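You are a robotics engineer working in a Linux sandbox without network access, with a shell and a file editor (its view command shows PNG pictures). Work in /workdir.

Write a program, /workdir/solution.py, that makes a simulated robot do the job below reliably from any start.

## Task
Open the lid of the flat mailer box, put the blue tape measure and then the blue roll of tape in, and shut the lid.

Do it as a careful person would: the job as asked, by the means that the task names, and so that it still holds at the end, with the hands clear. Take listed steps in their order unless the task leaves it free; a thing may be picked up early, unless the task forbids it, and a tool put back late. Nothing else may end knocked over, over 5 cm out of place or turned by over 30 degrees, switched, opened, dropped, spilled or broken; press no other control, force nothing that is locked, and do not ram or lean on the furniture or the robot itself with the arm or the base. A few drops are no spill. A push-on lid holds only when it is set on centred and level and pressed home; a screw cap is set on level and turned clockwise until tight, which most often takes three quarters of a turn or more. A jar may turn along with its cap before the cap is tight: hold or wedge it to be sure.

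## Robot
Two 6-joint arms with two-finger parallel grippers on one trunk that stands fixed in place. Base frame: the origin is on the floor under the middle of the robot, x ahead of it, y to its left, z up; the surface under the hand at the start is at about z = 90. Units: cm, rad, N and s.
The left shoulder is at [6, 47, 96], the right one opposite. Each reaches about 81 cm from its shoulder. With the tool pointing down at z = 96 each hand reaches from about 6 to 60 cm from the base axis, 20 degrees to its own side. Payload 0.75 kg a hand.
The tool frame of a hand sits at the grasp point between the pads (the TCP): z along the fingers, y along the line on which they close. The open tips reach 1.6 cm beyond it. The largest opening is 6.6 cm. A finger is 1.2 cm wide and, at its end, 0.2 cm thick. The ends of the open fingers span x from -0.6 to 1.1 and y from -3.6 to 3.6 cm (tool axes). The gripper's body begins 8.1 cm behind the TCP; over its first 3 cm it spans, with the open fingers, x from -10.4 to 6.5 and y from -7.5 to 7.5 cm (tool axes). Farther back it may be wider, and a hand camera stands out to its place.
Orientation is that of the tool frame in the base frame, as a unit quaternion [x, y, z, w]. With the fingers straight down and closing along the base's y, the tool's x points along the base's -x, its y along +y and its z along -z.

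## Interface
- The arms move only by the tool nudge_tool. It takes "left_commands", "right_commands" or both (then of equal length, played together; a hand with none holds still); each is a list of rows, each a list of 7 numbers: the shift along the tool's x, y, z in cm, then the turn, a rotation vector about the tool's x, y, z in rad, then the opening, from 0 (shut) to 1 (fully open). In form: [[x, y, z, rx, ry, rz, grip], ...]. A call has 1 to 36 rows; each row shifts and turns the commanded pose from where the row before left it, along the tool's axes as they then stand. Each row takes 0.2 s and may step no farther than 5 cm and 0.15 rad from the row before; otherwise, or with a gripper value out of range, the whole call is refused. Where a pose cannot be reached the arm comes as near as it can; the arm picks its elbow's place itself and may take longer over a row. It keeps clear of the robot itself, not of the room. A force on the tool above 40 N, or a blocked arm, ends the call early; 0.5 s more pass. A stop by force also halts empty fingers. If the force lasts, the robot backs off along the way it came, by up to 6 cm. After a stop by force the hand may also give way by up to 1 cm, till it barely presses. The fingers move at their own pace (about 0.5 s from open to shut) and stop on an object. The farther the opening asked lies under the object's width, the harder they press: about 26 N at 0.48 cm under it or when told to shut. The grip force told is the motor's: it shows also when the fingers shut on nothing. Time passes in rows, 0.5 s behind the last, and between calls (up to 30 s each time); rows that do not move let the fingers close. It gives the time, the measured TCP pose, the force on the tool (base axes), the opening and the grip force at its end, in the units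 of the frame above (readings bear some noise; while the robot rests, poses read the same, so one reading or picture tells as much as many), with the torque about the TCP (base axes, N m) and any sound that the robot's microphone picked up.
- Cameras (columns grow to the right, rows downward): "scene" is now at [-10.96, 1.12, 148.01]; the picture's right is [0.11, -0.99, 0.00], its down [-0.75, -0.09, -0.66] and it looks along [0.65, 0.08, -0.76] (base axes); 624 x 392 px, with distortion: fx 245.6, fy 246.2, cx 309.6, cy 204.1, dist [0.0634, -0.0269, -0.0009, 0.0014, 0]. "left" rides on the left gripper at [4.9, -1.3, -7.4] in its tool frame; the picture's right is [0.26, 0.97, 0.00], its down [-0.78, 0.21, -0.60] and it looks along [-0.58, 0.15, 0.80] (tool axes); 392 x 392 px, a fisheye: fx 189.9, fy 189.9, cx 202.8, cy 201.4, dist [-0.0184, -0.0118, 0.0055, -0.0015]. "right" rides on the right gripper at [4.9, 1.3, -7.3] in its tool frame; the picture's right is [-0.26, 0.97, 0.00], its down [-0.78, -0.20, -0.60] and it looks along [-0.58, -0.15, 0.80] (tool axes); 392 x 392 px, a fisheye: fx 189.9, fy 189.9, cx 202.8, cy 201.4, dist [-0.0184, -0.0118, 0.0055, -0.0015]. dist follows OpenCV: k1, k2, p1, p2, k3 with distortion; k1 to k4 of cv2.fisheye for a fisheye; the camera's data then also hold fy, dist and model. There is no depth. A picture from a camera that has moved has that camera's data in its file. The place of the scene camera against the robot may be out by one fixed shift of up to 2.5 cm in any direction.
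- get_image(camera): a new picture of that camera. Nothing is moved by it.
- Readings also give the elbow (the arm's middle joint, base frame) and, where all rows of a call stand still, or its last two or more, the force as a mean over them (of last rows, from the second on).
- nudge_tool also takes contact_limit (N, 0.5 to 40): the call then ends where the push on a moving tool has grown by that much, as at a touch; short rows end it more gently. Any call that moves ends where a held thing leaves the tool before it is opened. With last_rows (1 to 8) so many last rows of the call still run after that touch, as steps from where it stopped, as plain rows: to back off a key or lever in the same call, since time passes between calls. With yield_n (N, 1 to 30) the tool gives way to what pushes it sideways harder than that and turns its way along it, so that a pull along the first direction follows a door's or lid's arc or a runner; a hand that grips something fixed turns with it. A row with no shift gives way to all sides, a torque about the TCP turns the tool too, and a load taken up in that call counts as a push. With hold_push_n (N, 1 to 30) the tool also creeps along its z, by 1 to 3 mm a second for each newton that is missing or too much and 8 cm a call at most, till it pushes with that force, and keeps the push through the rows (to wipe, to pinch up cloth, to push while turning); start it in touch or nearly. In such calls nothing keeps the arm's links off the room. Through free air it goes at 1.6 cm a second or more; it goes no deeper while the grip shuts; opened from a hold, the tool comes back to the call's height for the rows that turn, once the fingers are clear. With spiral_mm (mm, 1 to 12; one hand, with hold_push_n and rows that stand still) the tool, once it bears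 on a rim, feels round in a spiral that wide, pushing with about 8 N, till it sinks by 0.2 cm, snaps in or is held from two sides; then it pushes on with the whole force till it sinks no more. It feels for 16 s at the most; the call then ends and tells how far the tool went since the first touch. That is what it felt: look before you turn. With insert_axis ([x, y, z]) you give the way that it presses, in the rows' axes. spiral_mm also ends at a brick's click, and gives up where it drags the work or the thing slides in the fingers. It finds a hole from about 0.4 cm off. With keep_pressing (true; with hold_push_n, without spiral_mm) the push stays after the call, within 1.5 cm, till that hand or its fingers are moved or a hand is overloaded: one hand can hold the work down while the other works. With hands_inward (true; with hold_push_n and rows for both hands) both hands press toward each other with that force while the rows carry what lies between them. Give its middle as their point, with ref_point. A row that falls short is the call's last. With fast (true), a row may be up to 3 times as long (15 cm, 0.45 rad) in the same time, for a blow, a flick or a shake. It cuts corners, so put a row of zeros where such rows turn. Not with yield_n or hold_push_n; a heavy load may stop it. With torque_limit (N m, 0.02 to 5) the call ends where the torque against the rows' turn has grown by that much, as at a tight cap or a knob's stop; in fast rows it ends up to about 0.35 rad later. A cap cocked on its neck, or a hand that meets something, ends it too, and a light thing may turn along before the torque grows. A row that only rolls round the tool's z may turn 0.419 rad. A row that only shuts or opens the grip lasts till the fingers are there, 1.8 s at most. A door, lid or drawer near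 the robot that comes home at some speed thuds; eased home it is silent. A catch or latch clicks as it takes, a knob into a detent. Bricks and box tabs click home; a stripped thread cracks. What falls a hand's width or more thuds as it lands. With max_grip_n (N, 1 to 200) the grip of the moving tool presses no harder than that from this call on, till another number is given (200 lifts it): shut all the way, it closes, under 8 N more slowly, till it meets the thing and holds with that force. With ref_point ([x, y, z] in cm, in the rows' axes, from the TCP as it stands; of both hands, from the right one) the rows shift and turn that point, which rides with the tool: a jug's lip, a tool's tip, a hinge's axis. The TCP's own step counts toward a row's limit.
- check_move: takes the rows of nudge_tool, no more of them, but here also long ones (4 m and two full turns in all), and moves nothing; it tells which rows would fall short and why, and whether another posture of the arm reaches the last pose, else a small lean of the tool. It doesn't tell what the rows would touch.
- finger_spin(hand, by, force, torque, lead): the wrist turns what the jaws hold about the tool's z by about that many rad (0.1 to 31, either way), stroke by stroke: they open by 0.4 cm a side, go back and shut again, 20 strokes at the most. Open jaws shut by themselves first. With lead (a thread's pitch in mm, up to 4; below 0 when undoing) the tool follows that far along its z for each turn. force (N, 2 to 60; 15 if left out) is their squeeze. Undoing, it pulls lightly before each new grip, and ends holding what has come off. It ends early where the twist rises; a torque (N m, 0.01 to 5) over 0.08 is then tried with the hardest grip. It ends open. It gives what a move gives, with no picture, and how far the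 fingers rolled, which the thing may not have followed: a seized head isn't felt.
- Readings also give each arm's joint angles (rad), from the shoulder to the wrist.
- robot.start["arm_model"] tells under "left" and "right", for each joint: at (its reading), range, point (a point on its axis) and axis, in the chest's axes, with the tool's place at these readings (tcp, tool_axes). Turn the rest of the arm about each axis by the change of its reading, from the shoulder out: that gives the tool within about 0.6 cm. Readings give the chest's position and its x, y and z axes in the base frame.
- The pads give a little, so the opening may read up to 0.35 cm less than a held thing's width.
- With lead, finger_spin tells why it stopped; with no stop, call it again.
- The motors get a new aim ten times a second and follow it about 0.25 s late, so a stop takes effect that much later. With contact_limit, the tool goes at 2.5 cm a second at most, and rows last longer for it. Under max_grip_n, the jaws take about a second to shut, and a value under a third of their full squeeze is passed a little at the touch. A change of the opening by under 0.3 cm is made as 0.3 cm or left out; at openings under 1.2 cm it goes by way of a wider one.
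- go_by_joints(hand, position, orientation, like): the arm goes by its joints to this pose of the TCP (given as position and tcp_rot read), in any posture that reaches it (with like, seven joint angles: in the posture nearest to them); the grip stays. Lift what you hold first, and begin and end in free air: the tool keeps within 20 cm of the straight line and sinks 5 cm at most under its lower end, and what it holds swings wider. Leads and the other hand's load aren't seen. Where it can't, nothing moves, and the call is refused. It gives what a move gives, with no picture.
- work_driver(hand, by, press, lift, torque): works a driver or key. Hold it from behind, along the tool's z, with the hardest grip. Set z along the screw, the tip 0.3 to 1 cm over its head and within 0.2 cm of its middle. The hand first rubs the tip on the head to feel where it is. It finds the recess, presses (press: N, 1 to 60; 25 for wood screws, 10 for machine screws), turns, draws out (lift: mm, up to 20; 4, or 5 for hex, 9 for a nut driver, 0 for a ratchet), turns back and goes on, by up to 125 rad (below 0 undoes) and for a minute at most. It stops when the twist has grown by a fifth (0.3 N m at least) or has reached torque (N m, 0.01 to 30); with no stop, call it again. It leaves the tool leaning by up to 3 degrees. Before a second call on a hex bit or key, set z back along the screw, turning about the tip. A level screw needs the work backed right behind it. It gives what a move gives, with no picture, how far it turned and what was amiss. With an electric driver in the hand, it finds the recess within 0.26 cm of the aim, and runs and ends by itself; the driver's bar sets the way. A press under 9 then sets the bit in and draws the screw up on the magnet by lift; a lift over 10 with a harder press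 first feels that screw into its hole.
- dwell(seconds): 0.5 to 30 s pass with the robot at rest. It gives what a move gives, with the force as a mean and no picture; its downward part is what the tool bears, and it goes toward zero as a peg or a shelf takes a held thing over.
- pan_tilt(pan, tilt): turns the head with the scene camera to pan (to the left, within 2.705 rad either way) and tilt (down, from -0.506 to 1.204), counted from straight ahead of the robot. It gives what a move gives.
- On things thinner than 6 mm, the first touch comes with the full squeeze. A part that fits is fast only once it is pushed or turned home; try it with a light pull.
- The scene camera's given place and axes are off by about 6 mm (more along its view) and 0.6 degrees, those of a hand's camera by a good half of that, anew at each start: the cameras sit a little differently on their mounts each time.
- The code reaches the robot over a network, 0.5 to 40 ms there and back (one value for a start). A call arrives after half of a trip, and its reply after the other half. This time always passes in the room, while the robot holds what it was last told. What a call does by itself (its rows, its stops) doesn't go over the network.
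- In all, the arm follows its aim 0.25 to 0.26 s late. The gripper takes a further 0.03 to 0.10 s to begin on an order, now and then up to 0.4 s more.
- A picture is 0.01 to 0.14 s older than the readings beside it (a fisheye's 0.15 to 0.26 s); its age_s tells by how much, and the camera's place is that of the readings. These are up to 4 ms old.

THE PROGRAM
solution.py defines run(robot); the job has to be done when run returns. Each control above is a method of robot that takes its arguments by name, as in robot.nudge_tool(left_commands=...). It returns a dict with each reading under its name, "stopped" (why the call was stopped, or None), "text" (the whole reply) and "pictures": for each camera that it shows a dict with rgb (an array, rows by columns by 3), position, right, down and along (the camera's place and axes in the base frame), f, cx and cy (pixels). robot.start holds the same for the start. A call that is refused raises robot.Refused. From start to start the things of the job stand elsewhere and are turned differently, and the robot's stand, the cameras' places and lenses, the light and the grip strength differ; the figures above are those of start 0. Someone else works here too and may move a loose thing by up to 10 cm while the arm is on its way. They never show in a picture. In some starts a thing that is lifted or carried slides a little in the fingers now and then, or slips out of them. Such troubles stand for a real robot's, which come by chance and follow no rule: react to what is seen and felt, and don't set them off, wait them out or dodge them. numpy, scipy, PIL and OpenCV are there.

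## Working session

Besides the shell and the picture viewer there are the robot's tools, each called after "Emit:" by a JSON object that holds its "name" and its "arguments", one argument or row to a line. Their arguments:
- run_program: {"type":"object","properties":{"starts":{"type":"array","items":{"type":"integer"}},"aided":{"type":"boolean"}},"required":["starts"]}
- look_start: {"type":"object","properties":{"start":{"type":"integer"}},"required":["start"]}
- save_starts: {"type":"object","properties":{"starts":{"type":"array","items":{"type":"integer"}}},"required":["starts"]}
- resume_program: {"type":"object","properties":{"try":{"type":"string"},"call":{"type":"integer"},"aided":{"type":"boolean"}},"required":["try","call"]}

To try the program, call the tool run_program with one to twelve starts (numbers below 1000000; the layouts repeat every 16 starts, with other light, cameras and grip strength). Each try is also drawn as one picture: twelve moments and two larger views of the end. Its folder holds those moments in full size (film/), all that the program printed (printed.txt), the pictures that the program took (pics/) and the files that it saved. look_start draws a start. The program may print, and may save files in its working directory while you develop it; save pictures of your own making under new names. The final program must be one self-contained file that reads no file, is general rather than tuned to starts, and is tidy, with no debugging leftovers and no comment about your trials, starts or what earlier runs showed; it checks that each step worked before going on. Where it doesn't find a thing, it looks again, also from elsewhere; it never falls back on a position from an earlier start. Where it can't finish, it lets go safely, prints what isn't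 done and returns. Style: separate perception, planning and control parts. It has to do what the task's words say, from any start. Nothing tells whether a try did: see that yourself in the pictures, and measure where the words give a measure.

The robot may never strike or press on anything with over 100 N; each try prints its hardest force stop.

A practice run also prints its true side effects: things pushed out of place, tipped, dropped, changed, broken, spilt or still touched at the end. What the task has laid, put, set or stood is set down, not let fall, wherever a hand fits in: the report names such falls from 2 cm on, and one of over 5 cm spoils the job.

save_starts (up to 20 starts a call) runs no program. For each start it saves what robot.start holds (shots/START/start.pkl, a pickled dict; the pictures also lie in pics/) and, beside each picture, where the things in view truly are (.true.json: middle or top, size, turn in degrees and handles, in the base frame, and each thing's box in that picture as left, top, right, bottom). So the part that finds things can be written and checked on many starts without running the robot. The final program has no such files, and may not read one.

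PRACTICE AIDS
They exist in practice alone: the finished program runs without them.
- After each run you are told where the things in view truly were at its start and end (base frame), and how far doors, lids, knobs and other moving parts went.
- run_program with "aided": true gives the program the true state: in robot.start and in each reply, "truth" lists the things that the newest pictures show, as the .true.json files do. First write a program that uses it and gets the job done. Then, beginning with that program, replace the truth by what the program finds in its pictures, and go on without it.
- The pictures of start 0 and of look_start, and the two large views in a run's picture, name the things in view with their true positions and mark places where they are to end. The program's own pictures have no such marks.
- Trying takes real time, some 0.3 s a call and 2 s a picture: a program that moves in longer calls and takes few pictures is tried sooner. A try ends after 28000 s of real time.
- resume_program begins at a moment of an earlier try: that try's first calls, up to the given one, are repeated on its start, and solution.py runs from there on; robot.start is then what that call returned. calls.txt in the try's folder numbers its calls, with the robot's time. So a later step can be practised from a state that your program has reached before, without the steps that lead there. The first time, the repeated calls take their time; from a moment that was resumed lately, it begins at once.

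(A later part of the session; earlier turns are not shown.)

```bash
cd /workdir && wc -l src/*.py && cat src/a_head.py src/b_models.py
```

```text
  112 src/a_head.py
  187 src/b_models.py
  298 src/c_see.py
  373 src/d_plan.py
  102 src/e_control.py
 1072 total
"""Open the flat mailer box, put the tape measure and then the roll of tape in, and shut it.

The box has no wall at one end. A hand slides its open fingers round the lid's edge there, like a
fork, and swings the lid. If the other hand does the packing, the first one keeps the lid up;
otherwise it lays the lid right back and takes it up again afterwards.

Parts: geometry, models, perception, planning, control, the job.
Lengths are in cm, angles in rad; a pose is a 4 x 4 matrix, and most functions take stacks of them.
"""
import itertools
from dataclasses import dataclass, field, replace

import cv2
import numpy as np
from scipy import ndimage, optimize
from scipy.spatial.transform import Rotation

# ======================================================================================
# Geometry
# ======================================================================================

X, Y, Z = np.eye(3)
DEG = np.pi / 180


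def shift(x=0.0, y=0.0, z=0.0):
    """Pose that only translates."""
    offset = np.stack(np.broadcast_arrays(x, y, z), -1)
    pose = np.tile(np.eye(4), offset.shape[:-1] + (1, 1))
    pose[..., :3, 3] = offset
    return pose


def twist(vector):
    """Pose that only rotates, by a rotation vector."""
    vector = np.asarray(vector, float)
    pose = np.tile(np.eye(4), vector.shape[:-1] + (1, 1))
    matrices = Rotation.from_rotvec(vector.reshape(-1, 3)).as_matrix()
    pose[..., :3, :3] = matrices.reshape(vector.shape[:-1] + (3, 3))
    return pose


def turn(axis, angle):
    return twist(np.multiply.outer(angle, axis))


def rotation_vector(pose):
    return Rotation.from_matrix(pose[..., :3, :3]).as_rotvec()


def origin(pose):
    return pose[..., :3, 3]


def transform(pose, points):
    """Points (n, 3) given in the pose's frame, as (..., n, 3) in the outer frame."""
    return points @ np.swapaxes(pose[..., :3, :3], -1, -2) + pose[..., None, :3, 3]


def to_local(pose, points):
    return (points - origin(pose)) @ pose[:3, :3]


def length(vectors):
    return np.linalg.norm(vectors, axis=-1)


def unit(vectors):
    return vectors / np.maximum(length(vectors), 1e-9)[..., None]


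def dot(a, b):
    return np.sum(a * b, -1)


def wrap(angle):
    return (angle + np.pi) % (2 * np.pi) - np.pi


def ramp(values, zero, one):
    """0 at zero, 1 at one, and no more or less beyond them."""
    return np.clip((values - zero) / (one - zero), 0, 1)


def grid(*axes):
    """All combinations of the values, as one flat array for each axis."""
    return [a.ravel() for a in np.meshgrid(*axes, indexing="ij")]


DOWN = turn(Y, np.pi)


@dataclass
class Block:
    """A cuboid that spans low..high in the frame of its pose."""
    pose: np.ndarray
    low: tuple
    high: tuple

    def distance(self, points):
        local = to_local(self.pose, points)
        beyond = np.maximum(np.array(self.low) - local, local - np.array(self.high))
        return length(np.maximum(beyond, 0)) + np.minimum(beyond.max(-1), 0)

    def corners(self):
        return transform(self.pose, np.array(list(itertools.product(*zip(self.low, self.high)))))


class Trouble(Exception):
    """A step cannot be done."""


# ======================================================================================
# Models of the box, the things and the hand
# ======================================================================================

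BENCH_Z, BENCH_FRONT = 90.0, 20.0
HALF_DEPTH, HALF_LENGTH, WALL_HEIGHT, CARD = 14.5, 21.0, 8.8, 0.4
FLAP_LENGTH, FLAP_ANGLE = 7.0, 43 * DEG
LID_STOP = 150 * DEG

# What a surface looks like. DARK is black or blue, a HOLE is anything but blue.
NOTHING, BROWN, WHITE, DARK, BLUE, DARK_BLUE, HOLE, WOOD = range(8)


def cuboid(xs, ys, zs):
    return np.column_stack(grid(xs, ys, zs)).astype(float)


@dataclass
class Box:
    """The mailer box. Its x runs from the hinge to the front wall, its y to the open end."""
    x: float
    y: float
    heading: float
    lid: float = 0.0
    z: float = BENCH_Z

    def pose(self):
        return shift(self.x, self.y, self.z) @ turn(Z, self.heading)

    def lid_pose(self, angle):
        """The lid's frame: x from the hinge to the free edge, z out of its outer face."""
        return self.pose() @ shift(-HALF_DEPTH, 0, WALL_HEIGHT + CARD / 2) @ turn(Y, -angle)

    def lid_block(self, half_thickness=CARD / 2):
        return Block(self.lid_pose(self.lid), (0, -HALF_LENGTH, -half_thickness),
                     (2 * HALF_DEPTH, HALF_LENGTH, half_thickness))

    def flap_block(self):
        root = shift(0.3 - HALF_DEPTH, HALF_LENGTH - 0.3) @ turn(Z, FLAP_ANGLE)
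        return Block(self.pose() @ root, (0, -CARD / 2, 0.5), (FLAP_LENGTH, CARD / 2, WALL_HEIGHT))

    def wall_blocks(self):
        """Hinge wall, front wall and the closed end."""
        d, l, h, pose = HALF_DEPTH, HALF_LENGTH, WALL_HEIGHT, self.pose()
        return [Block(pose, (-d, -l, 0), (CARD - d, l, h)), Block(pose, (d - CARD, -l, 0), (d, l, h)),
                Block(pose, (-d, -l, 0), (d, CARD - l, h))]

    def depth_inside(self, points):
        """How far points lie inside the outline of the box, seen from above."""
        local = np.abs(to_local(self.pose(), points))
        return np.minimum(HALF_DEPTH - local[..., 0], HALF_LENGTH - local[..., 1])

    def patches(self, eye):
        """Convex patches (points, look) as an eye above the box sees them, from back to front."""
        pose = self.pose()
        x, y, _ = to_local(pose, eye)
        walls = list(zip(self.wall_blocks(), (x < -HALF_DEPTH, x > HALF_DEPTH, y < -HALF_LENGTH), (WHITE, WHITE, BROWN)))
        floor = cuboid((-HALF_DEPTH, HALF_DEPTH), (-HALF_LENGTH, HALF_LENGTH), (CARD,))
        return ([(transform(pose, floor), WHITE)]
                + [(wall.corners(), lining) for wall, from_outside, lining in walls if not from_outside]
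                + [(self.flap_block().corners(), WHITE)]
                + [(wall.corners(), BROWN) for wall, from_outside, _ in walls if from_outside]
                + [(self.lid_block().corners(), BROWN)])


@dataclass(frozen=True, eq=False)
class Shape:
    """A thing in one way of resting: what it looks like, and how it is to be gripped."""
    name: str
    faces: tuple          # (points, look, normal) from back to front; with a normal, seen from that side only
    hull: np.ndarray
    yaws: tuple           # the yaws at which it looks different
    least_blue: float     # square cm of blue that show from any side
    width: float          # between the fingers
    grip_yaws: tuple
    grip_shifts: tuple    # of the fingers from its middle
    tip_height: float     # of the fingertips over its foot
    run_in: float         # the fingers come down this far short of their place, and slide in from there
    openings: tuple

    @property
    def height(self):
        return self.hull[:, 2].max()


def arc(radius, count, end=2 * np.pi):
    angles = np.linspace(0, end, count, endpoint=end < 2 * np.pi)
    return radius * np.column_stack([np.cos(angles), np.sin(angles)])


def prism(outline, *levels):
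    return np.array([(x, y, z) for z in levels for x, y in outline])


def placed(faces, pose):
    return tuple((transform(pose, points), look, None if normal is None else pose[:3, :3] @ normal)
                 for points, look, normal in faces)


def roll_body(pose):
    """Faces and hull of the roll: a blue ring round a card core."""
    hull = prism(arc(2.75, 16), -0.95, 0.95)
    holes = [(prism(arc(1.9, 16), 0.95 * side), HOLE, side * Z) for side in (-1, 1)]
    return placed([(hull, DARK_BLUE, None), *holes], pose), transform(pose, hull)


def measure_body(pose):
    """Faces and hull of the tape measure: a black D with blue side discs and, on either shoulder, a blue button."""
    outline = np.vstack([arc(3.5, 11, np.pi) - (0, 0.2), [(-3.5, -3.35), (3.5, -3.35)]])
    disc, label = (arc(radius, 12) + (0, 0.1) for radius in (2.8, 1.7))
    faces = [(prism(disc, -1.7, 1.7), DARK_BLUE, None), (prism(outline, -1.4, 1.4), DARK, None)]
    for side in (-1, 1):
        shoulder = shift(0, -0.2) @ turn(Z, side * 42 * DEG) @ turn(X, -np.pi / 2)
        faces += [(transform(shoulder, prism(arc(0.9, 8), 3.5)), DARK_BLUE, shoulder[:3, 2]),
                  (prism(disc, 1.4 * side, 1.7 * side), DARK_BLUE, side * Z), (prism(label, 1.7 * side), NOTHING, side * Z)]
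    return placed(faces, pose), transform(pose, prism(outline, -1.65, 1.65))


EIGHTHS = np.arange(8) * np.pi / 8
ROLL = Shape("roll of tape", *roll_body(shift(z=0.95)), yaws=(0.0,), least_blue=2.0, width=5.5,
             grip_yaws=np.arange(24) * 15 * DEG, grip_shifts=(0.0,), tip_height=0.45, run_in=2.2, openings=(6.6,))
MEASURE = Shape("tape measure", *measure_body(shift(z=3.35) @ turn(X, np.pi / 2)), yaws=EIGHTHS, least_blue=0.4,
                width=3.25, grip_yaws=(0, np.pi), grip_shifts=(0, -1, 1), tip_height=3.1, run_in=0, openings=(6.6, 5.4))
MEASURE_LYING = Shape("tape measure", *measure_body(shift(z=1.65)), yaws=2 * EIGHTHS, least_blue=2.5,
                      width=6.2, grip_yaws=(0, np.pi), grip_shifts=(-1.8,), tip_height=0.6, run_in=2.4, openings=(6.6,))
SHAPES = (MEASURE, MEASURE_LYING, ROLL)


@dataclass
class Thing:
    shape: Shape
    x: float
    y: float
    yaw: float = 0.0
    z: float = BENCH_Z

    def pose(self):
        return shift(self.x, self.y, self.z) @ turn(Z, self.yaw)

    def middle(self):
        return np.array([self.x, self.y, self.z + self.shape.height / 2])

    def block(self):
        return Block(self.pose(), self.shape.hull.min(0), self.shape.hull.max(0))

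    def patches(self, eye):
        return [(points, look) for points, look, normal in placed(self.shape.faces, self.pose())
                if normal is None or dot(normal, eye - points[0]) > 0]


FULL_OPENING, TIP_REACH, TIP_HALF_WIDTH, PAD_MIDDLE = 6.6, 1.6, 0.85, 0.25
FINGER_SECTIONS = ((1.25, 0.5, 0.35), (0.2, 0.75, 0.45), (-1.3, 1.0, 0.65), (-3.0, 1.25, 0.9),
                   (-5.0, 1.55, 1.2), (-7.0, 1.5, 1.3))
BODY_BALLS = np.array([(x, y, -9.7, 1.8) for x in (-0.8, 1.1) for y in (-6, -3, 0, 3, 6)]
                      + [(5.2, y, -7.9, 1.4) for y in (-1.3, 1.3)]
                      + [(-8.7, 0, -11.3, 3.1), (-5, 0, -12, 2.2), (3.3, 0, -9, 1.6),
                         (0, 0, -13.5, 3.2), (0, 0, -17, 3.5)])


def finger_balls(opening):
    """Balls (x, y, z, radius) in the tool frame that cover both fingers."""
    return np.array([(PAD_MIDDLE + k * spread, side * (opening / 2 + radius), z, radius)
                     for z, spread, radius in FINGER_SECTIONS for k in (-1, 0, 1) for side in (-1, 1)])


def hand_balls(opening):
    return np.vstack([finger_balls(opening), BODY_BALLS])


def placed_balls(pose, balls):
    return np.column_stack([transform(pose, balls[:, :3]), balls[:, 3]])


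@dataclass
class Fingertips:
    pose: np.ndarray
    opening: float

    def patches(self, eye):
        def section(side, z, half_width, thickness):
            return cuboid((PAD_MIDDLE - half_width, PAD_MIDDLE + half_width),
                          (side * self.opening / 2, side * (self.opening / 2 + thickness)), (z,))

        return [(transform(self.pose, np.vstack([section(side, TIP_REACH, 0.3, 0.15), section(side, -2.5, 1.6, 1.4)])), DARK)
                for side in (-1, 1)]
```

```bash
cd /workdir && cat src/c_see.py
```

```text
# ======================================================================================
# Perception
# ======================================================================================

def classify(rgb):
    """How well each pixel suits each look, from -1 to 1. Colours are judged against the bench's wood."""
    red, green, blue = np.moveaxis(np.log(cv2.GaussianBlur(rgb.astype(np.float32), (0, 0), 0.5) + 4), -1, 0)
    tint, cool, light = red + 0.5 * blue - 1.5 * green, blue - red, red
    warm = (cool < -0.45) & (cool > -1.2) & (rgb[..., 0] < 246)
    if warm.sum() > 1500:
        wood = warm & (light >= np.percentile(light[warm], 65))
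        tint, cool, light = (values - np.median(values[wood]) for values in (tint, cool, light))
    else:
        cool, light = cool + 0.7, light - np.percentile(light, 85)
    light = np.exp(light)
    is_blue = ramp(cool, 0.7, 1.15) * ramp(tint, -0.1, -0.02) * ramp(light, 0.05, 0.09)
    is_dark = np.maximum(np.minimum(ramp(cool, 0.05, 0.4), ramp(light, 0.85, 0.4)), ramp(light, 0.3, 0.2))
    is_white = ramp(cool, 0.25, 0.5) * ramp(light, 0.3, 0.5) * ramp(cool, 1.1, 0.9)
    is_brown = ramp(tint, 0.03, 0.1) * ramp(tint, 0.4, 0.3) * ramp(cool, 0.14, 0.02) * ramp(light, 0.22, 0.37)
    is_wood = ramp(cool, 0.38, 0.28) * ramp(np.abs(tint), 0.3, 0.2) * ramp(light, 0.3, 0.45)
    looks = {BROWN: is_brown, WHITE: is_white, DARK: is_dark, BLUE: is_blue, DARK_BLUE: is_dark + is_blue - 0.3,
             HOLE: 1 - is_blue, WOOD: is_wood}
    return np.array([2 * looks[look] - 1 if look else 0 * light for look in range(len(looks) + 1)], np.float32)


class View:
    """A picture with its camera, and the evidence in it for each look."""

    def __init__(self, picture, offset=(0, 0, 0)):
        self.lens = picture
        self.eye = np.array(picture["position"]) + offset
        self.axes = np.column_stack([picture["right"], picture["down"], picture["along"]])
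        self.evidence = classify(picture["rgb"])
        self.clear = np.ones(self.evidence.shape[1:], np.uint8)
        if picture["model"] == "fisheye":
            rows, columns = np.indices(self.clear.shape)
            self.clear[np.hypot(columns - picture["cx"], rows - picture["cy"]) > 0.49 * len(rows)] = 0

    def project(self, points):
        local = (points - self.eye) @ self.axes
        k = self.lens["dist"]
        if self.lens["model"] == "fisheye":
            off_axis = np.maximum(length(local[..., :2]), 1e-9)
            angle = np.arctan2(off_axis, local[..., 2])
            square = np.minimum(angle, 1.4) ** 2
            bent = angle * (1 + square * (k[0] + square * (k[1] + square * (k[2] + square * k[3]))))
            flat = local[..., :2] * (bent / off_axis)[..., None]
        else:
            flat = local[..., :2] / np.maximum(local[..., 2:], 1e-3)
            square = np.minimum(dot(flat, flat), 2.5)[..., None]
            flat = flat * (1 + square * (k[0] + square * k[1]))
        return flat * (self.lens["f"], self.lens["fy"]) + (self.lens["cx"], self.lens["cy"])

    def scale(self, points):
        """Pixels to a cm at these points."""
        return self.lens["f"] / length(points - self.eye)

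    def hide(self, balls):
        """Leaves out the pixels behind balls (x, y, z, radius)."""
        for pixel, radius in zip(self.project(balls[:, :3]), balls[:, 3] * self.scale(balls[:, :3])):
            cv2.circle(self.clear, tuple(np.clip(pixel, -9999, 9999).astype(int).tolist()), int(1.15 * radius) + 2, 0, -1)

    def paint(self, canvas, patches, corner=0, zoom=1.0):
        for points, look in patches:
            pixels = np.clip((self.project(points) - corner) * zoom, -9999, 9999)
            cv2.fillConvexPoly(canvas, cv2.convexHull(np.round(16 * pixels).astype(np.int32)), int(look), shift=4)
        return canvas

    def outline(self, solids, margin):
        """Mask of the pixels within margin (pixels) of these solids."""
        canvas = np.zeros_like(self.clear)
        for solid in solids:
            self.paint(canvas, [(points, 1) for points, _ in solid.patches(self.eye)])
        return ndimage.binary_dilation(canvas, iterations=margin)

    def sample(self, image, points):
        """The image's values where the points show; 0 outside of it."""
        pixels = self.project(points)
        return ndimage.map_coordinates(image.astype(np.float32), [pixels[..., 1], pixels[..., 0]], order=1)


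class Window:
    """The part of a view round a point, in which drawn models are compared with the evidence."""

    def __init__(self, view, middle, radius, size, edge_width):
        self.view = view
        scale = 1.2 * view.scale(middle)
        self.corner = view.project(middle) - radius * scale
        self.zoom = size / (2 * radius * scale)
        warp = np.column_stack([np.eye(2), -self.corner]) * self.zoom
        self.clear = cv2.warpAffine(view.clear.astype(np.float32), warp, (size, size))
        self.evidence = np.array([cv2.warpAffine(layer, warp, (size, size)) for layer in view.evidence]) * self.clear

        def blurred(image):
            return cv2.GaussianBlur(image, (0, 0), edge_width * scale * self.zoom)

        surround = np.array([blurred(layer) for layer in self.evidence]) / (blurred(self.clear) + 0.02)
        self.contrast = self.evidence - 0.8 * surround * self.clear
        self.index = np.arange(size * size)
        self.pixel_area = (1.2 / (scale * self.zoom)) ** 2

    def draw(self, solid):
        canvas = np.zeros(self.clear.shape, np.uint8)
        return self.view.paint(canvas, solid.patches(self.view.eye), self.corner, self.zoom).ravel()

    def score(self, solid):
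        """How well the solid's patches stand out from what is round them, in square cm."""
        return self.pixel_area * self.contrast.reshape(-1, len(self.index))[self.draw(solid), self.index].sum()

    def agreement(self, solid):
        """The mean evidence on the solid's patches, and the part of them that is in sight."""
        looks = self.draw(solid)
        in_sight = self.clear.ravel()[looks > 0].sum()
        total = self.evidence.reshape(-1, len(self.index))[looks, self.index].sum()
        return total / (in_sight + 1), in_sight / (np.count_nonzero(looks) + 1)


def climb(score, steps, evaluations=200):
    """The change, made of the rows of steps, that gives the highest score nearby."""
    steps, best = np.asarray(steps, float), np.zeros(len(steps))
    for size in (1.0, -0.4):
        simplex = np.vstack([best, best + size * np.eye(len(steps))])
        best = optimize.minimize(lambda p: -score(p @ steps), best, method="Nelder-Mead", options=dict(
            initial_simplex=simplex, xatol=0.02, fatol=np.inf, maxfev=evaluations // 2)).x
    return best @ steps


def peaks(values, spacing, least, count):
    """Flat indices of the highest local maxima."""
    found = np.flatnonzero((values == ndimage.maximum_filter(values, spacing)) & (values > least))
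    return found[np.argsort(-values.ravel()[found])][:count]


def bench_cells(height):
    """Points at this height over the work area, one to a cm, as rows of equal x."""
    return np.stack(np.meshgrid(np.arange(10.0, 81), np.arange(-75.0, 76), BENCH_Z + height, indexing="ij"), -1)


# ---- the box ----

def box_window(view, box, size=300):
    return Window(view, origin(box.pose()) + 10 * Z, 46, size, 2.5)


def refine_box(window, box, free_height=False):
    """Fits the box's place, and its height or else the lid's angle."""
    steps = [(1, 0, 0, 0, 0), (0, 1, 0, 0, 0), (0, 0, 0, 2 * DEG, 0)]
    steps.append((*1.5 * unit(origin(box.pose()) - window.view.eye), 0, 0) if free_height else (0, 0, 0, 0, 3 * DEG))

    def changed(change):
        x, y, z, heading, lid = change + (box.x, box.y, box.z, box.heading, box.lid)
        return Box(x, y, heading, np.clip(lid, 0, LID_STOP), z)

    return changed(climb(lambda change: window.score(changed(change)), steps))


def best_box_nearby(window, box, offsets, headings):
    return max((replace(box, x=box.x + dx, y=box.y + dy, heading=box.heading + change)
                for dx, dy, change in zip(*grid(offsets, offsets, headings))), key=window.score)


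def find_shut_box(view):
    """The shut box, or None. Its height is fitted too, as that tells how far off the camera's place is."""
    cells = bench_cells(WALL_HEIGHT / 2)[:, :, 0]
    brown = ndimage.uniform_filter(view.sample(view.evidence[BROWN] * view.clear, cells), (29, 39))
    found = []
    for x, y, _ in cells.reshape(-1, 3)[peaks(brown, 15, 0.1, 2)]:
        window = box_window(view, Box(x, y, 0))
        guess = best_box_nearby(window, Box(x, y, 0), (-4, -2, 0, 2), np.arange(-30, 31, 7.5) * DEG)
        guess = refine_box(window, guess, free_height=True)
        box = max((refine_box(window, replace(guess, heading=guess.heading + half_turn), free_height=True)
                   for half_turn in (0, np.pi)), key=window.score)
        if window.agreement(box)[0] > 0.5:
            found.append((window.score(box), box))
    return max(found, key=lambda entry: entry[0])[1] if found else None


def track_box(view, box):
    """The box and its lid as they are now, or None. It may have been pushed or moved."""
    coarse, fine = box_window(view, box, 110), box_window(view, box)

    def with_best_lid(guess):
        return max((replace(guess, lid=angle) for angle in np.linspace(0, LID_STOP, 38)), key=coarse.score)

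    moved = best_box_nearby(coarse, box, np.arange(-10, 11, 2.5), np.array([-15, 0, 15]) * DEG)
    box = max((refine_box(fine, with_best_lid(guess)) for guess in (box, moved)), key=fine.score)
    return box if fine.agreement(box)[0] > 0.4 else None


def camera_error(view, tool, opening):
    """How far, in the level, the fingertips seem to lie from where they are; None if they do not show."""
    window = Window(view, origin(tool), 11, 180, 0.7)

    def tips(offset):
        return Fingertips(shift(*offset) @ tool, opening)

    guess = np.array(max(zip(*grid(np.arange(-5, 5, 0.4), np.arange(-5, 5, 0.4))), key=lambda offset: window.score(tips(offset))))
    error = guess + climb(lambda change: window.score(tips(guess + change)), 0.3 * np.eye(2), 80)
    return np.append(error, 0) if window.agreement(tips(error))[0] > 0 else None


# ---- the things ----

@dataclass
class Sighting:
    thing: Thing
    score: float
    agreement: float
    in_sight: float
    blue_area: float

    def fits(self):
        return self.agreement > 0.3 and self.in_sight > 0.4

    def sure(self):
        return self.fits() and self.blue_area > self.thing.shape.least_blue * self.in_sight ** 2


def fit_thing(view, guess, yaws, close=False):
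    """Fits a thing near the guess. From close by, its size tells its distance, too."""
    coarse, fine = (Window(view, guess.middle(), 8.5, size, width) for size, width in ((48, 1.5), (150, 0.8)))
    guess = max((replace(guess, x=guess.x + dx, y=guess.y + dy, yaw=yaw)
                 for dx, dy, yaw in zip(*grid(range(-2, 3), range(-2, 3), yaws))), key=coarse.score)
    steps = [(0.5, 0, 0, 0), (0, 0.5, 0, 0)]
    if len(guess.shape.yaws) > 1:
        steps.append((0, 0, 0, 10 * DEG))
    if close:
        steps.append((*0.6 * unit(guess.middle() - view.eye), 0))

    def changed(change):
        x, y, z, yaw = change + (guess.x, guess.y, guess.z, guess.yaw)
        return Thing(guess.shape, x, y, yaw, z)

    def score(change):
        thing = changed(change)
        return fine.score(thing) - 3 * (thing.z - BENCH_Z) ** 2

    thing = changed(climb(score, steps, 50 * len(steps)))
    blue = (fine.evidence[BLUE] + fine.clear).ravel()[fine.draw(thing) > 0] / 2
    return Sighting(thing, fine.score(thing), *fine.agreement(thing), fine.pixel_area * blue.sum())


def find_things(view, close=False):
    """The tape measure and the roll, by name, as far as they show. What is found is hidden in the view."""
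    cells = bench_cells(2.0)[:, :, 0]
    found = {}
    find_things.last = []
    while len(found) < 2:
        seen = view.sample(view.clear, cells)
        blue, dark = (view.sample((view.evidence[look] + 1) / 2 * view.clear, cells) for look in (BLUE, DARK))
        core, surround = (ndimage.gaussian_filter(dark, width) / (ndimage.gaussian_filter(seen, width) + 0.01) for width in (2, 5))
        interest = ((core - 0.7 * surround) * np.sqrt(ndimage.gaussian_filter(blue, 2))
                    * (surround < 0.7) * (cells[..., 0] > BENCH_FRONT))
        sightings = [fit_thing(view, Thing(shape, x, y), shape.yaws, close)
                     for x, y, _ in cells.reshape(-1, 3)[peaks(interest, 5, 0.005, 3)]
                     for shape in SHAPES if shape.name not in found]
        find_things.last += sightings
        sure = [sighting for sighting in sightings if sighting.sure()]
        if not sure:
            break
        thing = max(sure, key=lambda sighting: sighting.score).thing
        found[thing.shape.name] = thing
        view.clear[view.outline([thing], 1)] = 0
    return found


# ---- everything else on the bench ----

CLUTTER_LEVELS = np.arange(0.0, 22)


def clutter_heights(view, box, things):
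    """How high, over each bench cell, something may stand: as far up as no bare wood shows behind it."""
    cells = bench_cells(CLUTTER_LEVELS)
    known = view.outline([box, *things], 4) | (view.clear == 0)
    covered = ndimage.binary_opening((view.evidence[WOOD] < 0) & ~known, np.ones((2, 2)))
    on_other, on_known = view.sample(covered, cells) > 0.3, view.sample(known, cells) > 0.3
    behind_thing = view.sample(view.outline(things, 4), cells[:, :, 0]) > 0.3
    feet = ndimage.binary_dilation(on_other[:, :, 0], np.ones((1, 3)), iterations=6, mask=behind_thing)
    feet &= cells[:, :, 0, 0] > box.x - HALF_DEPTH / 2
    open_run = ndimage.minimum_filter1d(~(on_other | on_known), 6, axis=2, origin=-3, mode="nearest")
    solid = on_other & (np.cumsum(open_run, axis=2) == 0)
    return feet * np.max(solid * (CLUTTER_LEVELS + 1), axis=2)


class Clutter:
    """Distances from columns that stand on the bench cells."""

    def __init__(self, heights):
        self.corner = bench_cells(0.0)[0, 0, 0]
        free = np.arange(45) >= heights[..., None]
        free[-1, :, 0] = False
        self.field = ndimage.distance_transform_edt(free) - 0.5

    def distance(self, points):
        return ndimage.map_coordinates(self.field, np.moveaxis(points - self.corner, -1, 0), order=1, mode="nearest")
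```

```bash
cd /workdir && cat src/d_plan.py
```

```text
# ======================================================================================
# Planning
# ======================================================================================

ARM_RADIUS = 4.0
NO_WAY = 1000.0


def shortfall(value, wanted):
    """Cost of having less of a margin than wanted: 0 when there is enough, 1 when there is none."""
    return np.maximum(1 - value / wanted, 0) ** 2


class Arm:
    """Elbow-up inverse kinematics of one arm, to judge poses by."""

    def __init__(self, side, start):
        model = start["arm_model"][side]
        points = np.array(model["point"]) + start["chest position"]
        self.shoulder = points[1]
        upper, fore = points[3] - points[1], points[5] - points[3]
        self.upper, self.fore = length(upper), length(fore)
        self.hand = length(np.array(model["tcp"]) - model["point"][5])
        self.limits = np.array(model["range"])[[1, 3, 4, 5, 6]]
        self.shoulder_zero = model["at"][1] + np.arctan2(upper[2], upper[0])
        self.elbow_zero = model["at"][3] - np.arccos(dot(unit(upper), unit(fore)))

    def posture(self, poses):
        """Elbow, wrist, and the angles of the five joints after the first."""
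        pointing = poses[..., :3, 2]
        wrist = origin(poses) - self.hand * pointing
        span = wrist - self.shoulder
        outward = unit(span * (1, 1, 0))
        reach = length(span)
        cosine = (self.upper ** 2 + reach ** 2 - self.fore ** 2) / (2 * self.upper * reach)
        rise = np.arcsin(span[..., 2] / reach) + np.arccos(np.clip(cosine, -1, 1))
        upper = outward * np.cos(rise)[..., None] + Z * np.sin(rise)[..., None]
        elbow = self.shoulder + self.upper * upper
        fore = unit(wrist - elbow)
        elbow_axis, wrist_axis = np.cross(Z, outward), unit(np.cross(fore, pointing))

        def angle_about(axis, a, b):
            return np.arctan2(dot(np.cross(a, b), axis), dot(a, b))

        joints = np.stack([self.shoulder_zero - rise, self.elbow_zero + angle_about(elbow_axis, upper, fore),
                           angle_about(fore, elbow_axis, wrist_axis), angle_about(wrist_axis, fore, pointing),
                           angle_about(pointing, wrist_axis, poses[..., :3, 1])], -1)
        return elbow, wrist, joints

    def strain(self, poses):
        """Cost of poses near the end of the reach, a joint's limit or a singular posture."""
        _, wrist, joints = self.posture(poses)
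        span = wrist - self.shoulder
        to_limit = np.minimum(joints - self.limits[:, 0], self.limits[:, 1] - joints)
        margins = np.stack([(self.upper + self.fore - 0.6 - length(span)) / 3.0,
                            (length(span[..., :2]) - 9) / 10.0,
                            (span[..., 0] + 3) / 8.0,
                            (joints[..., 3] - 0.25) / 0.35,
                            (to_limit[..., [0, 1, 3]].min(-1) - 0.04) / 0.2,
                            (to_limit[..., [2, 4]].min(-1) - 0.2) / 0.6], -1)
        return 3 * shortfall(margins, 1).sum(-1) + NO_WAY * (margins.min(-1) < 0)

    def link_points(self, poses):
        """Points along the forearm and the upper arm."""
        elbow, wrist, _ = self.posture(poses)
        steps = np.linspace(0, 1, 6)[:, None]
        return np.concatenate([wrist[..., None, :] + steps * (elbow - wrist)[..., None, :],
                               elbow[..., None, :] + steps[1:4] * (self.shoulder - elbow)[..., None, :]], -2)


@dataclass
class Room:
    """What a hand has to keep clear of: known blocks, and other clutter (anything with a distance)."""
    blocks: list
    clutter: object

    def distance(self, points):
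        return np.min([solid.distance(points) for solid in self.blocks + [self.clutter]], 0)

    def clearance(self, poses, balls):
        return (self.distance(transform(poses, balls[:, :3])) - balls[:, 3]).min(-1)

    def cost(self, arm, poses, balls):
        """Cost of holding the tool, with these balls round it, at each of the poses."""
        cost = arm.strain(poses)
        fit = cost < NO_WAY
        if fit.any():
            chosen = poses[fit]
            links = arm.link_points(chosen)
            link_room = np.minimum(self.distance(links), links[..., 2] - BENCH_Z).min(-1) - ARM_RADIUS
            body_height = (transform(chosen, BODY_BALLS[:, :3])[..., 2] - BODY_BALLS[:, 3]).min(-1)
            cost[fit] += crowding(np.min([self.clearance(chosen, balls), link_room, body_height - BENCH_Z], 0))
        return cost


def crowding(clearance):
    return 2 * shortfall(clearance, 4.0) + 20 * shortfall(clearance, 1.8)


def between(start, end, long_way=False):
    """Poses on a straight line; the lean from straight down and the yaw change evenly along it."""
    def lean_and_yaw(pose):
        pointing = pose[:3, 2]
        lean = unit(np.cross(-Z, pointing)) * np.arccos(np.clip(-pointing[2], -1, 1))
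        level = twist(-lean) @ pose @ DOWN
        return lean, np.arctan2(level[1, 0], level[0, 0])

    (lean0, yaw0), (lean1, yaw1) = lean_and_yaw(start), lean_and_yaw(end)
    swing = wrap(yaw1 - yaw0)
    if long_way:
        swing -= np.sign(swing) * 2 * np.pi
    way = origin(end) - origin(start)
    count = int(max(length(way) / 2.0, (abs(swing) + length(lean1 - lean0)) / 0.1)) + 1
    part = np.arange(1, count + 1) / count
    return (shift(*(origin(start) + part[:, None] * way).T) @ twist(lean0 + part[:, None] * (lean1 - lean0))
            @ turn(Z, yaw0 + part * swing) @ DOWN)


def plan_travel(arm, room, start, goal, balls):
    """A free path from start to goal: straight, or over a higher level, or round a point aside."""
    def raised(pose, height):
        return shift(z=max(height - pose[2, 3], 0)) @ pose

    routes = [[start, goal]]
    lowest = min(start[2, 3], goal[2, 3])
    for height in lowest + np.array([2.5, 5, 7.5, 10, 13, 16, 20]):
        routes.append([start, raised(start, height), raised(goal, height), goal])
    for x, y, height in itertools.product((28, 36), (14, 28), (108, 114)):
        aside = shift(x, np.sign(arm.shoulder[1]) * y, height) @ DOWN
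        routes.append([start, aside, raised(goal, height), goal])
        routes.append([start, raised(start, height), aside, goal])
    best_cost, best = NO_WAY, None
    for route, long_way in itertools.product(routes, (False, True)):
        swings = [length(rotation_vector(np.linalg.inv(a) @ b)) for a, b in zip(route, route[1:])]
        if long_way and max(swings) < 0.5:
            continue
        path = np.concatenate([between(a, b, long_way and swing == max(swings))
                               for a, b, swing in zip(route, route[1:], swings)])
        costs = room.cost(arm, path, balls)
        cost = costs.max() + 0.15 * costs.sum() + 0.05 * len(path)
        if cost < best_cost:
            best_cost, best = cost, path
    if best is None:
        raise Trouble("found no way for the arm")
    return best


# ---- the lid ----

FORK_DEPTH, FORK_STANDOFF = 3.2, 7.5


def fork_pose(box, lid_angle, radius, flip, pitch, slant):
    """Tool pose with the lid's edge midway between the open fingers.

    pitch tips the fingers out of the lid's plane, slant turns them within it.
    """
    tip = TIP_REACH * np.cos(slant)
    inward = FORK_DEPTH - tip * np.cos(pitch) + FULL_OPENING / 2 * np.abs(np.sin(pitch))
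    above = tip * np.sin(pitch) - FORK_DEPTH * np.tan(pitch) / 2
    return (box.lid_pose(lid_angle) @ shift(radius, HALF_LENGTH - inward, above)
            @ turn(X, pitch) @ turn(Z, slant) @ turn(X, np.pi / 2) @ turn(Z, flip))


def backed_off(pose):
    return pose @ shift(z=-FORK_STANDOFF)


@dataclass
class Swing:
    """How the fork stands on the lid at each angle of a swing."""
    angles: np.ndarray
    radius: float
    flip: float
    pitches: np.ndarray
    slants: np.ndarray

    def poses(self, box, angles):
        order = np.argsort(self.angles)
        pitch, slant = (np.interp(angles, self.angles[order], values[order]) for values in (self.pitches, self.slants))
        return fork_pose(box, angles, self.radius, self.flip, pitch, slant)


def plan_swing(arm, room, box, end_angle, leave_at_end):
    """The cheapest way to fork the lid where it is and to swing it to end_angle."""
    angles = np.linspace(box.lid, end_angle, int(abs(end_angle - box.lid) / (13 * DEG)) + 2)
    pitch, slant = grid(np.arange(-30, 36, 7.2) * DEG, np.arange(-40, 51, 10) * DEG)
    change = np.hypot(pitch[:, None] - pitch, slant[:, None] - slant)
    change = np.where(change < 13 * DEG, 10 * change ** 2, NO_WAY)
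    balls = hand_balls(FULL_OPENING)
    best_cost, best = NO_WAY, None
    for radius, flip in itertools.product((18, 20.5, 23), (0, np.pi)):
        total, trail = None, []
        for angle in angles:
            poses = fork_pose(box, angle, radius, flip, pitch, slant)
            lid = replace(box, lid=angle).lid_block(half_thickness=2.0)
            body_room = (lid.distance(transform(poses, BODY_BALLS[:, :3])) - BODY_BALLS[:, 3]).min(-1)
            cost = room.cost(arm, poses, balls) + crowding(body_room + 1) + 2 * pitch ** 2 + 0.5 * slant ** 2
            if angle == angles[0] or (angle == angles[-1] and leave_at_end):
                cost = 2 * cost + room.cost(arm, backed_off(poses), balls)
            if total is None:
                total = cost
            else:
                trail.append(np.argmin(total + change, 1))
                total = cost + np.min(total + change, 1)
        cost = total.min() + 0.05 * (23 - radius) ** 2
        if cost < best_cost:
            picks = [total.argmin()]
            for back in reversed(trail):
                picks.insert(0, back[picks[0]])
            best_cost, best = cost, Swing(angles, radius, flip, pitch[picks], slant[picks])
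    if best is None:
        raise Trouble("the lid is out of reach")
    return best


# ---- places to show the hand and to look from ----

def leaning(points, heading, lean):
    """Tool poses that point down and forward along the heading, with the hand's camera at the back."""
    return shift(*np.moveaxis(points, -1, 0)) @ turn(Z, heading) @ turn(Y, -lean) @ DOWN


def heading_from(arm, points):
    outward = points - arm.shoulder
    return np.arctan2(outward[..., 1], outward[..., 0])


def plan_show(arm, room, box, eye):
    """A pose over the shut lid in which the eye sees both fingertips against it."""
    x, y, skew, lean = grid(np.arange(-10, 11, 4.0), np.arange(-16, 17, 4.0), np.arange(-30, 61, 15) * DEG, LEANS)
    on_lid = transform(box.pose(), np.column_stack([x, y, np.full(len(x), WALL_HEIGHT)]))
    sight = unit(eye - on_lid)
    points = on_lid + sight * 7.5 / sight[:, 2:]
    poses = leaning(points, heading_from(arm, points) + skew, lean)
    body = transform(poses, BODY_BALLS[:, :3]) - points[:, None]
    in_line = length(np.cross(body, sight[:, None])) - BODY_BALLS[:, 3]
    cost = (room.cost(arm, poses, hand_balls(FULL_OPENING)) + 10 * shortfall(in_line.min(1), 3.0)
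            + 3 * dot(poses[:, :3, 1], sight) ** 2 + 3 * dot(poses[:, :3, 2], sight) ** 2
            + 4 * shortfall(box.depth_inside(on_lid), 9.0))
    if cost.min() >= NO_WAY:
        raise Trouble("the box is out of reach")
    return poses[cost.argmin()]


def plan_look(arm, room, point):
    """A pose from which the hand's camera looks down at a point on the bench, or None."""
    back, height, skew, lean = grid((0, 4, 8), (16, 20, 24), np.arange(-60, 61, 20) * DEG, LEANS[:4])
    heading = heading_from(arm, point) + skew
    ahead = np.column_stack([np.cos(heading), np.sin(heading), 0 * heading])
    poses = leaning(point * (1, 1, 0) - (back + 18 * np.tan(lean))[:, None] * ahead + (BENCH_Z + height)[:, None] * Z, heading, lean)
    cost = room.cost(arm, poses, hand_balls(FULL_OPENING)) + lean_cost(lean) + 0.1 * np.abs(back - 4) + 0.05 * height + 0.3 * skew ** 2
    return poses[cost.argmin()] if cost.min() < 20 else None


# ---- the things ----

LEANS = np.array([0, 10, 20, 28, 36, 44]) * DEG
HOVER, OVER, BESIDE, GRIPPING = range(4)


def grip_pose(shape, yaw, along, lean):
    """Tool pose in a thing's frame; the hand leans back about the line on which the fingers close."""
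    height = shape.tip_height + 0.6 * np.cos(lean) + TIP_HALF_WIDTH * np.abs(np.sin(lean))
    return turn(Z, yaw) @ shift(along, 0, height) @ turn(Y, -lean) @ DOWN @ shift(-PAD_MIDDLE, 0, 0.6 - TIP_REACH)


def grip_stations(shape, yaw, along, lean):
    """The tool's poses on its way to a grip: HOVER, just OVER the thing, down BESIDE it, GRIPPING."""
    beside = grip_pose(shape, yaw, along - shape.run_in, lean)
    over = shift(z=shape.height - shape.tip_height + 1.3) @ beside
    return np.array([shift(z=1.5) @ over @ shift(z=-3.5), over, beside, grip_pose(shape, yaw, along, lean)])


def lean_cost(lean):
    return 4 * lean ** 2


def release_opening(shape):
    return min(shape.width + 2.0, FULL_OPENING)


def worst_cost(arm, room, pose_sets, balls):
    """For alternatives that each pass through one pose of each set, the cost of their worst pose."""
    cost = room.cost(arm, pose_sets[0], balls)
    for poses in pose_sets[1:]:
        fit = cost < NO_WAY
        cost[fit] = np.maximum(cost[fit], room.cost(arm, poses[fit], balls))
    return cost


@dataclass
class Grip:
    stations: np.ndarray
    opening: float
    cost: float

    @property
    def in_thing(self):
        return self.stations[GRIPPING]


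def plan_grip(arm, room, thing, lean):
    shape = thing.shape
    yaw, along = grid(shape.grip_yaws, shape.grip_shifts)
    stations = grip_stations(shape, yaw, along, lean)
    poses = thing.pose() @ stations
    wrist_roll = arm.posture(poses[GRIPPING])[2][:, 4]
    grips = []
    for opening in shape.openings:
        cost = (worst_cost(arm, room, [*poses, shift(z=5) @ poses[GRIPPING]], hand_balls(opening))
                + np.abs(along - shape.grip_shifts[0]) + (FULL_OPENING - opening) + 0.2 * wrist_roll ** 2 + lean_cost(lean))
        grips.append(Grip(stations[:, cost.argmin()], opening, cost.min()))
    return min(grips, key=lambda grip: grip.cost)


def drop_options(arm, room, box, shape, in_thing, count):
    """Good poses in the box for a thing that is held so, and their costs."""
    balls = hand_balls(release_opening(shape))
    held_heading = np.arctan2(-in_thing[0, 1], in_thing[1, 1])

    def rate(options, rises):
        across, along, skew = options.T
        spots = transform(box.pose(), np.column_stack([across, along, np.full(len(along), CARD)]))
        places = shift(*spots.T) @ turn(Z, heading_from(arm, spots) + skew - held_heading)
        cost = worst_cost(arm, room, [shift(z=rise) @ places @ in_thing for rise in rises], balls)
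        gap = room.distance(transform(places, shape.hull[::2])).min(-1)
        return places, cost + crowding(1.3 * gap) + 0.3 * skew ** 2 + 6 * shortfall(HALF_LENGTH - along, 12.0)

    options = np.column_stack(grid(np.arange(-10, 10.1, 2.0), np.arange(-16, 14.1, 2.0), np.arange(-45, 46, 15) * DEG))
    options = options[np.argsort(rate(options, [0])[1])[:count]]
    steps = np.column_stack(grid((-0.7, 0, 0.7), (-0.7, 0, 0.7), np.array([-5, 0, 5]) * DEG))
    places, cost = rate((options[:, None] + steps).reshape(-1, 3), [0, 5, 10])
    best = cost.reshape(count, -1).argmin(1) + len(steps) * np.arange(count)
    return places[best], cost[best]


def hindrance(arm, room, box, later_shape):
    """A function that tells how much harder a thing's place in the box makes it to put in a later one."""
    balls = np.vstack([hand_balls(FULL_OPENING), (0, 0, 0, later_shape.width / 2 - 0.5)])
    tools, costs = [], []
    for lean in LEANS:
        in_thing = grip_pose(later_shape, 0, 0, lean)
        places, cost = drop_options(arm, room, box, later_shape, in_thing, 40)
        tools.append(places @ in_thing)
        costs.append(cost + lean_cost(lean))
    costs = np.concatenate(costs)
    best = np.argsort(costs)[:150]
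    centres = transform(np.concatenate(tools)[best], balls[:, :3])

    def extra_cost(block):
        return np.min(costs[best] + crowding((block.distance(centres) - balls[:, 3]).min(-1))) - costs.min()

    return extra_cost


def plan_drop(arm, room, box, shape, in_thing, extra_cost=None):
    """The best pose in the box for a thing that is held so, and its cost."""
    places, cost = drop_options(arm, room, box, shape, in_thing, 90 if extra_cost else 20)
    if extra_cost:
        cost += [extra_cost(Block(place, shape.hull.min(0), shape.hull.max(0))) for place in places]
    return places[cost.argmin()], cost.min()


def plan_transfer(arm, room, box, thing, extra_cost):
    """A grip that suits both the place where the thing is and a place in the box."""
    grips = [plan_grip(arm, room, thing, lean) for lean in LEANS]
    costs = [grip.cost + plan_drop(arm, room, box, thing.shape, grip.in_thing, extra_cost)[1] for grip in grips]
    if min(costs) >= NO_WAY:
        raise Trouble(f"the {thing.shape.name} cannot be reached and brought into the box")
    return grips[int(np.argmin(costs))]
```

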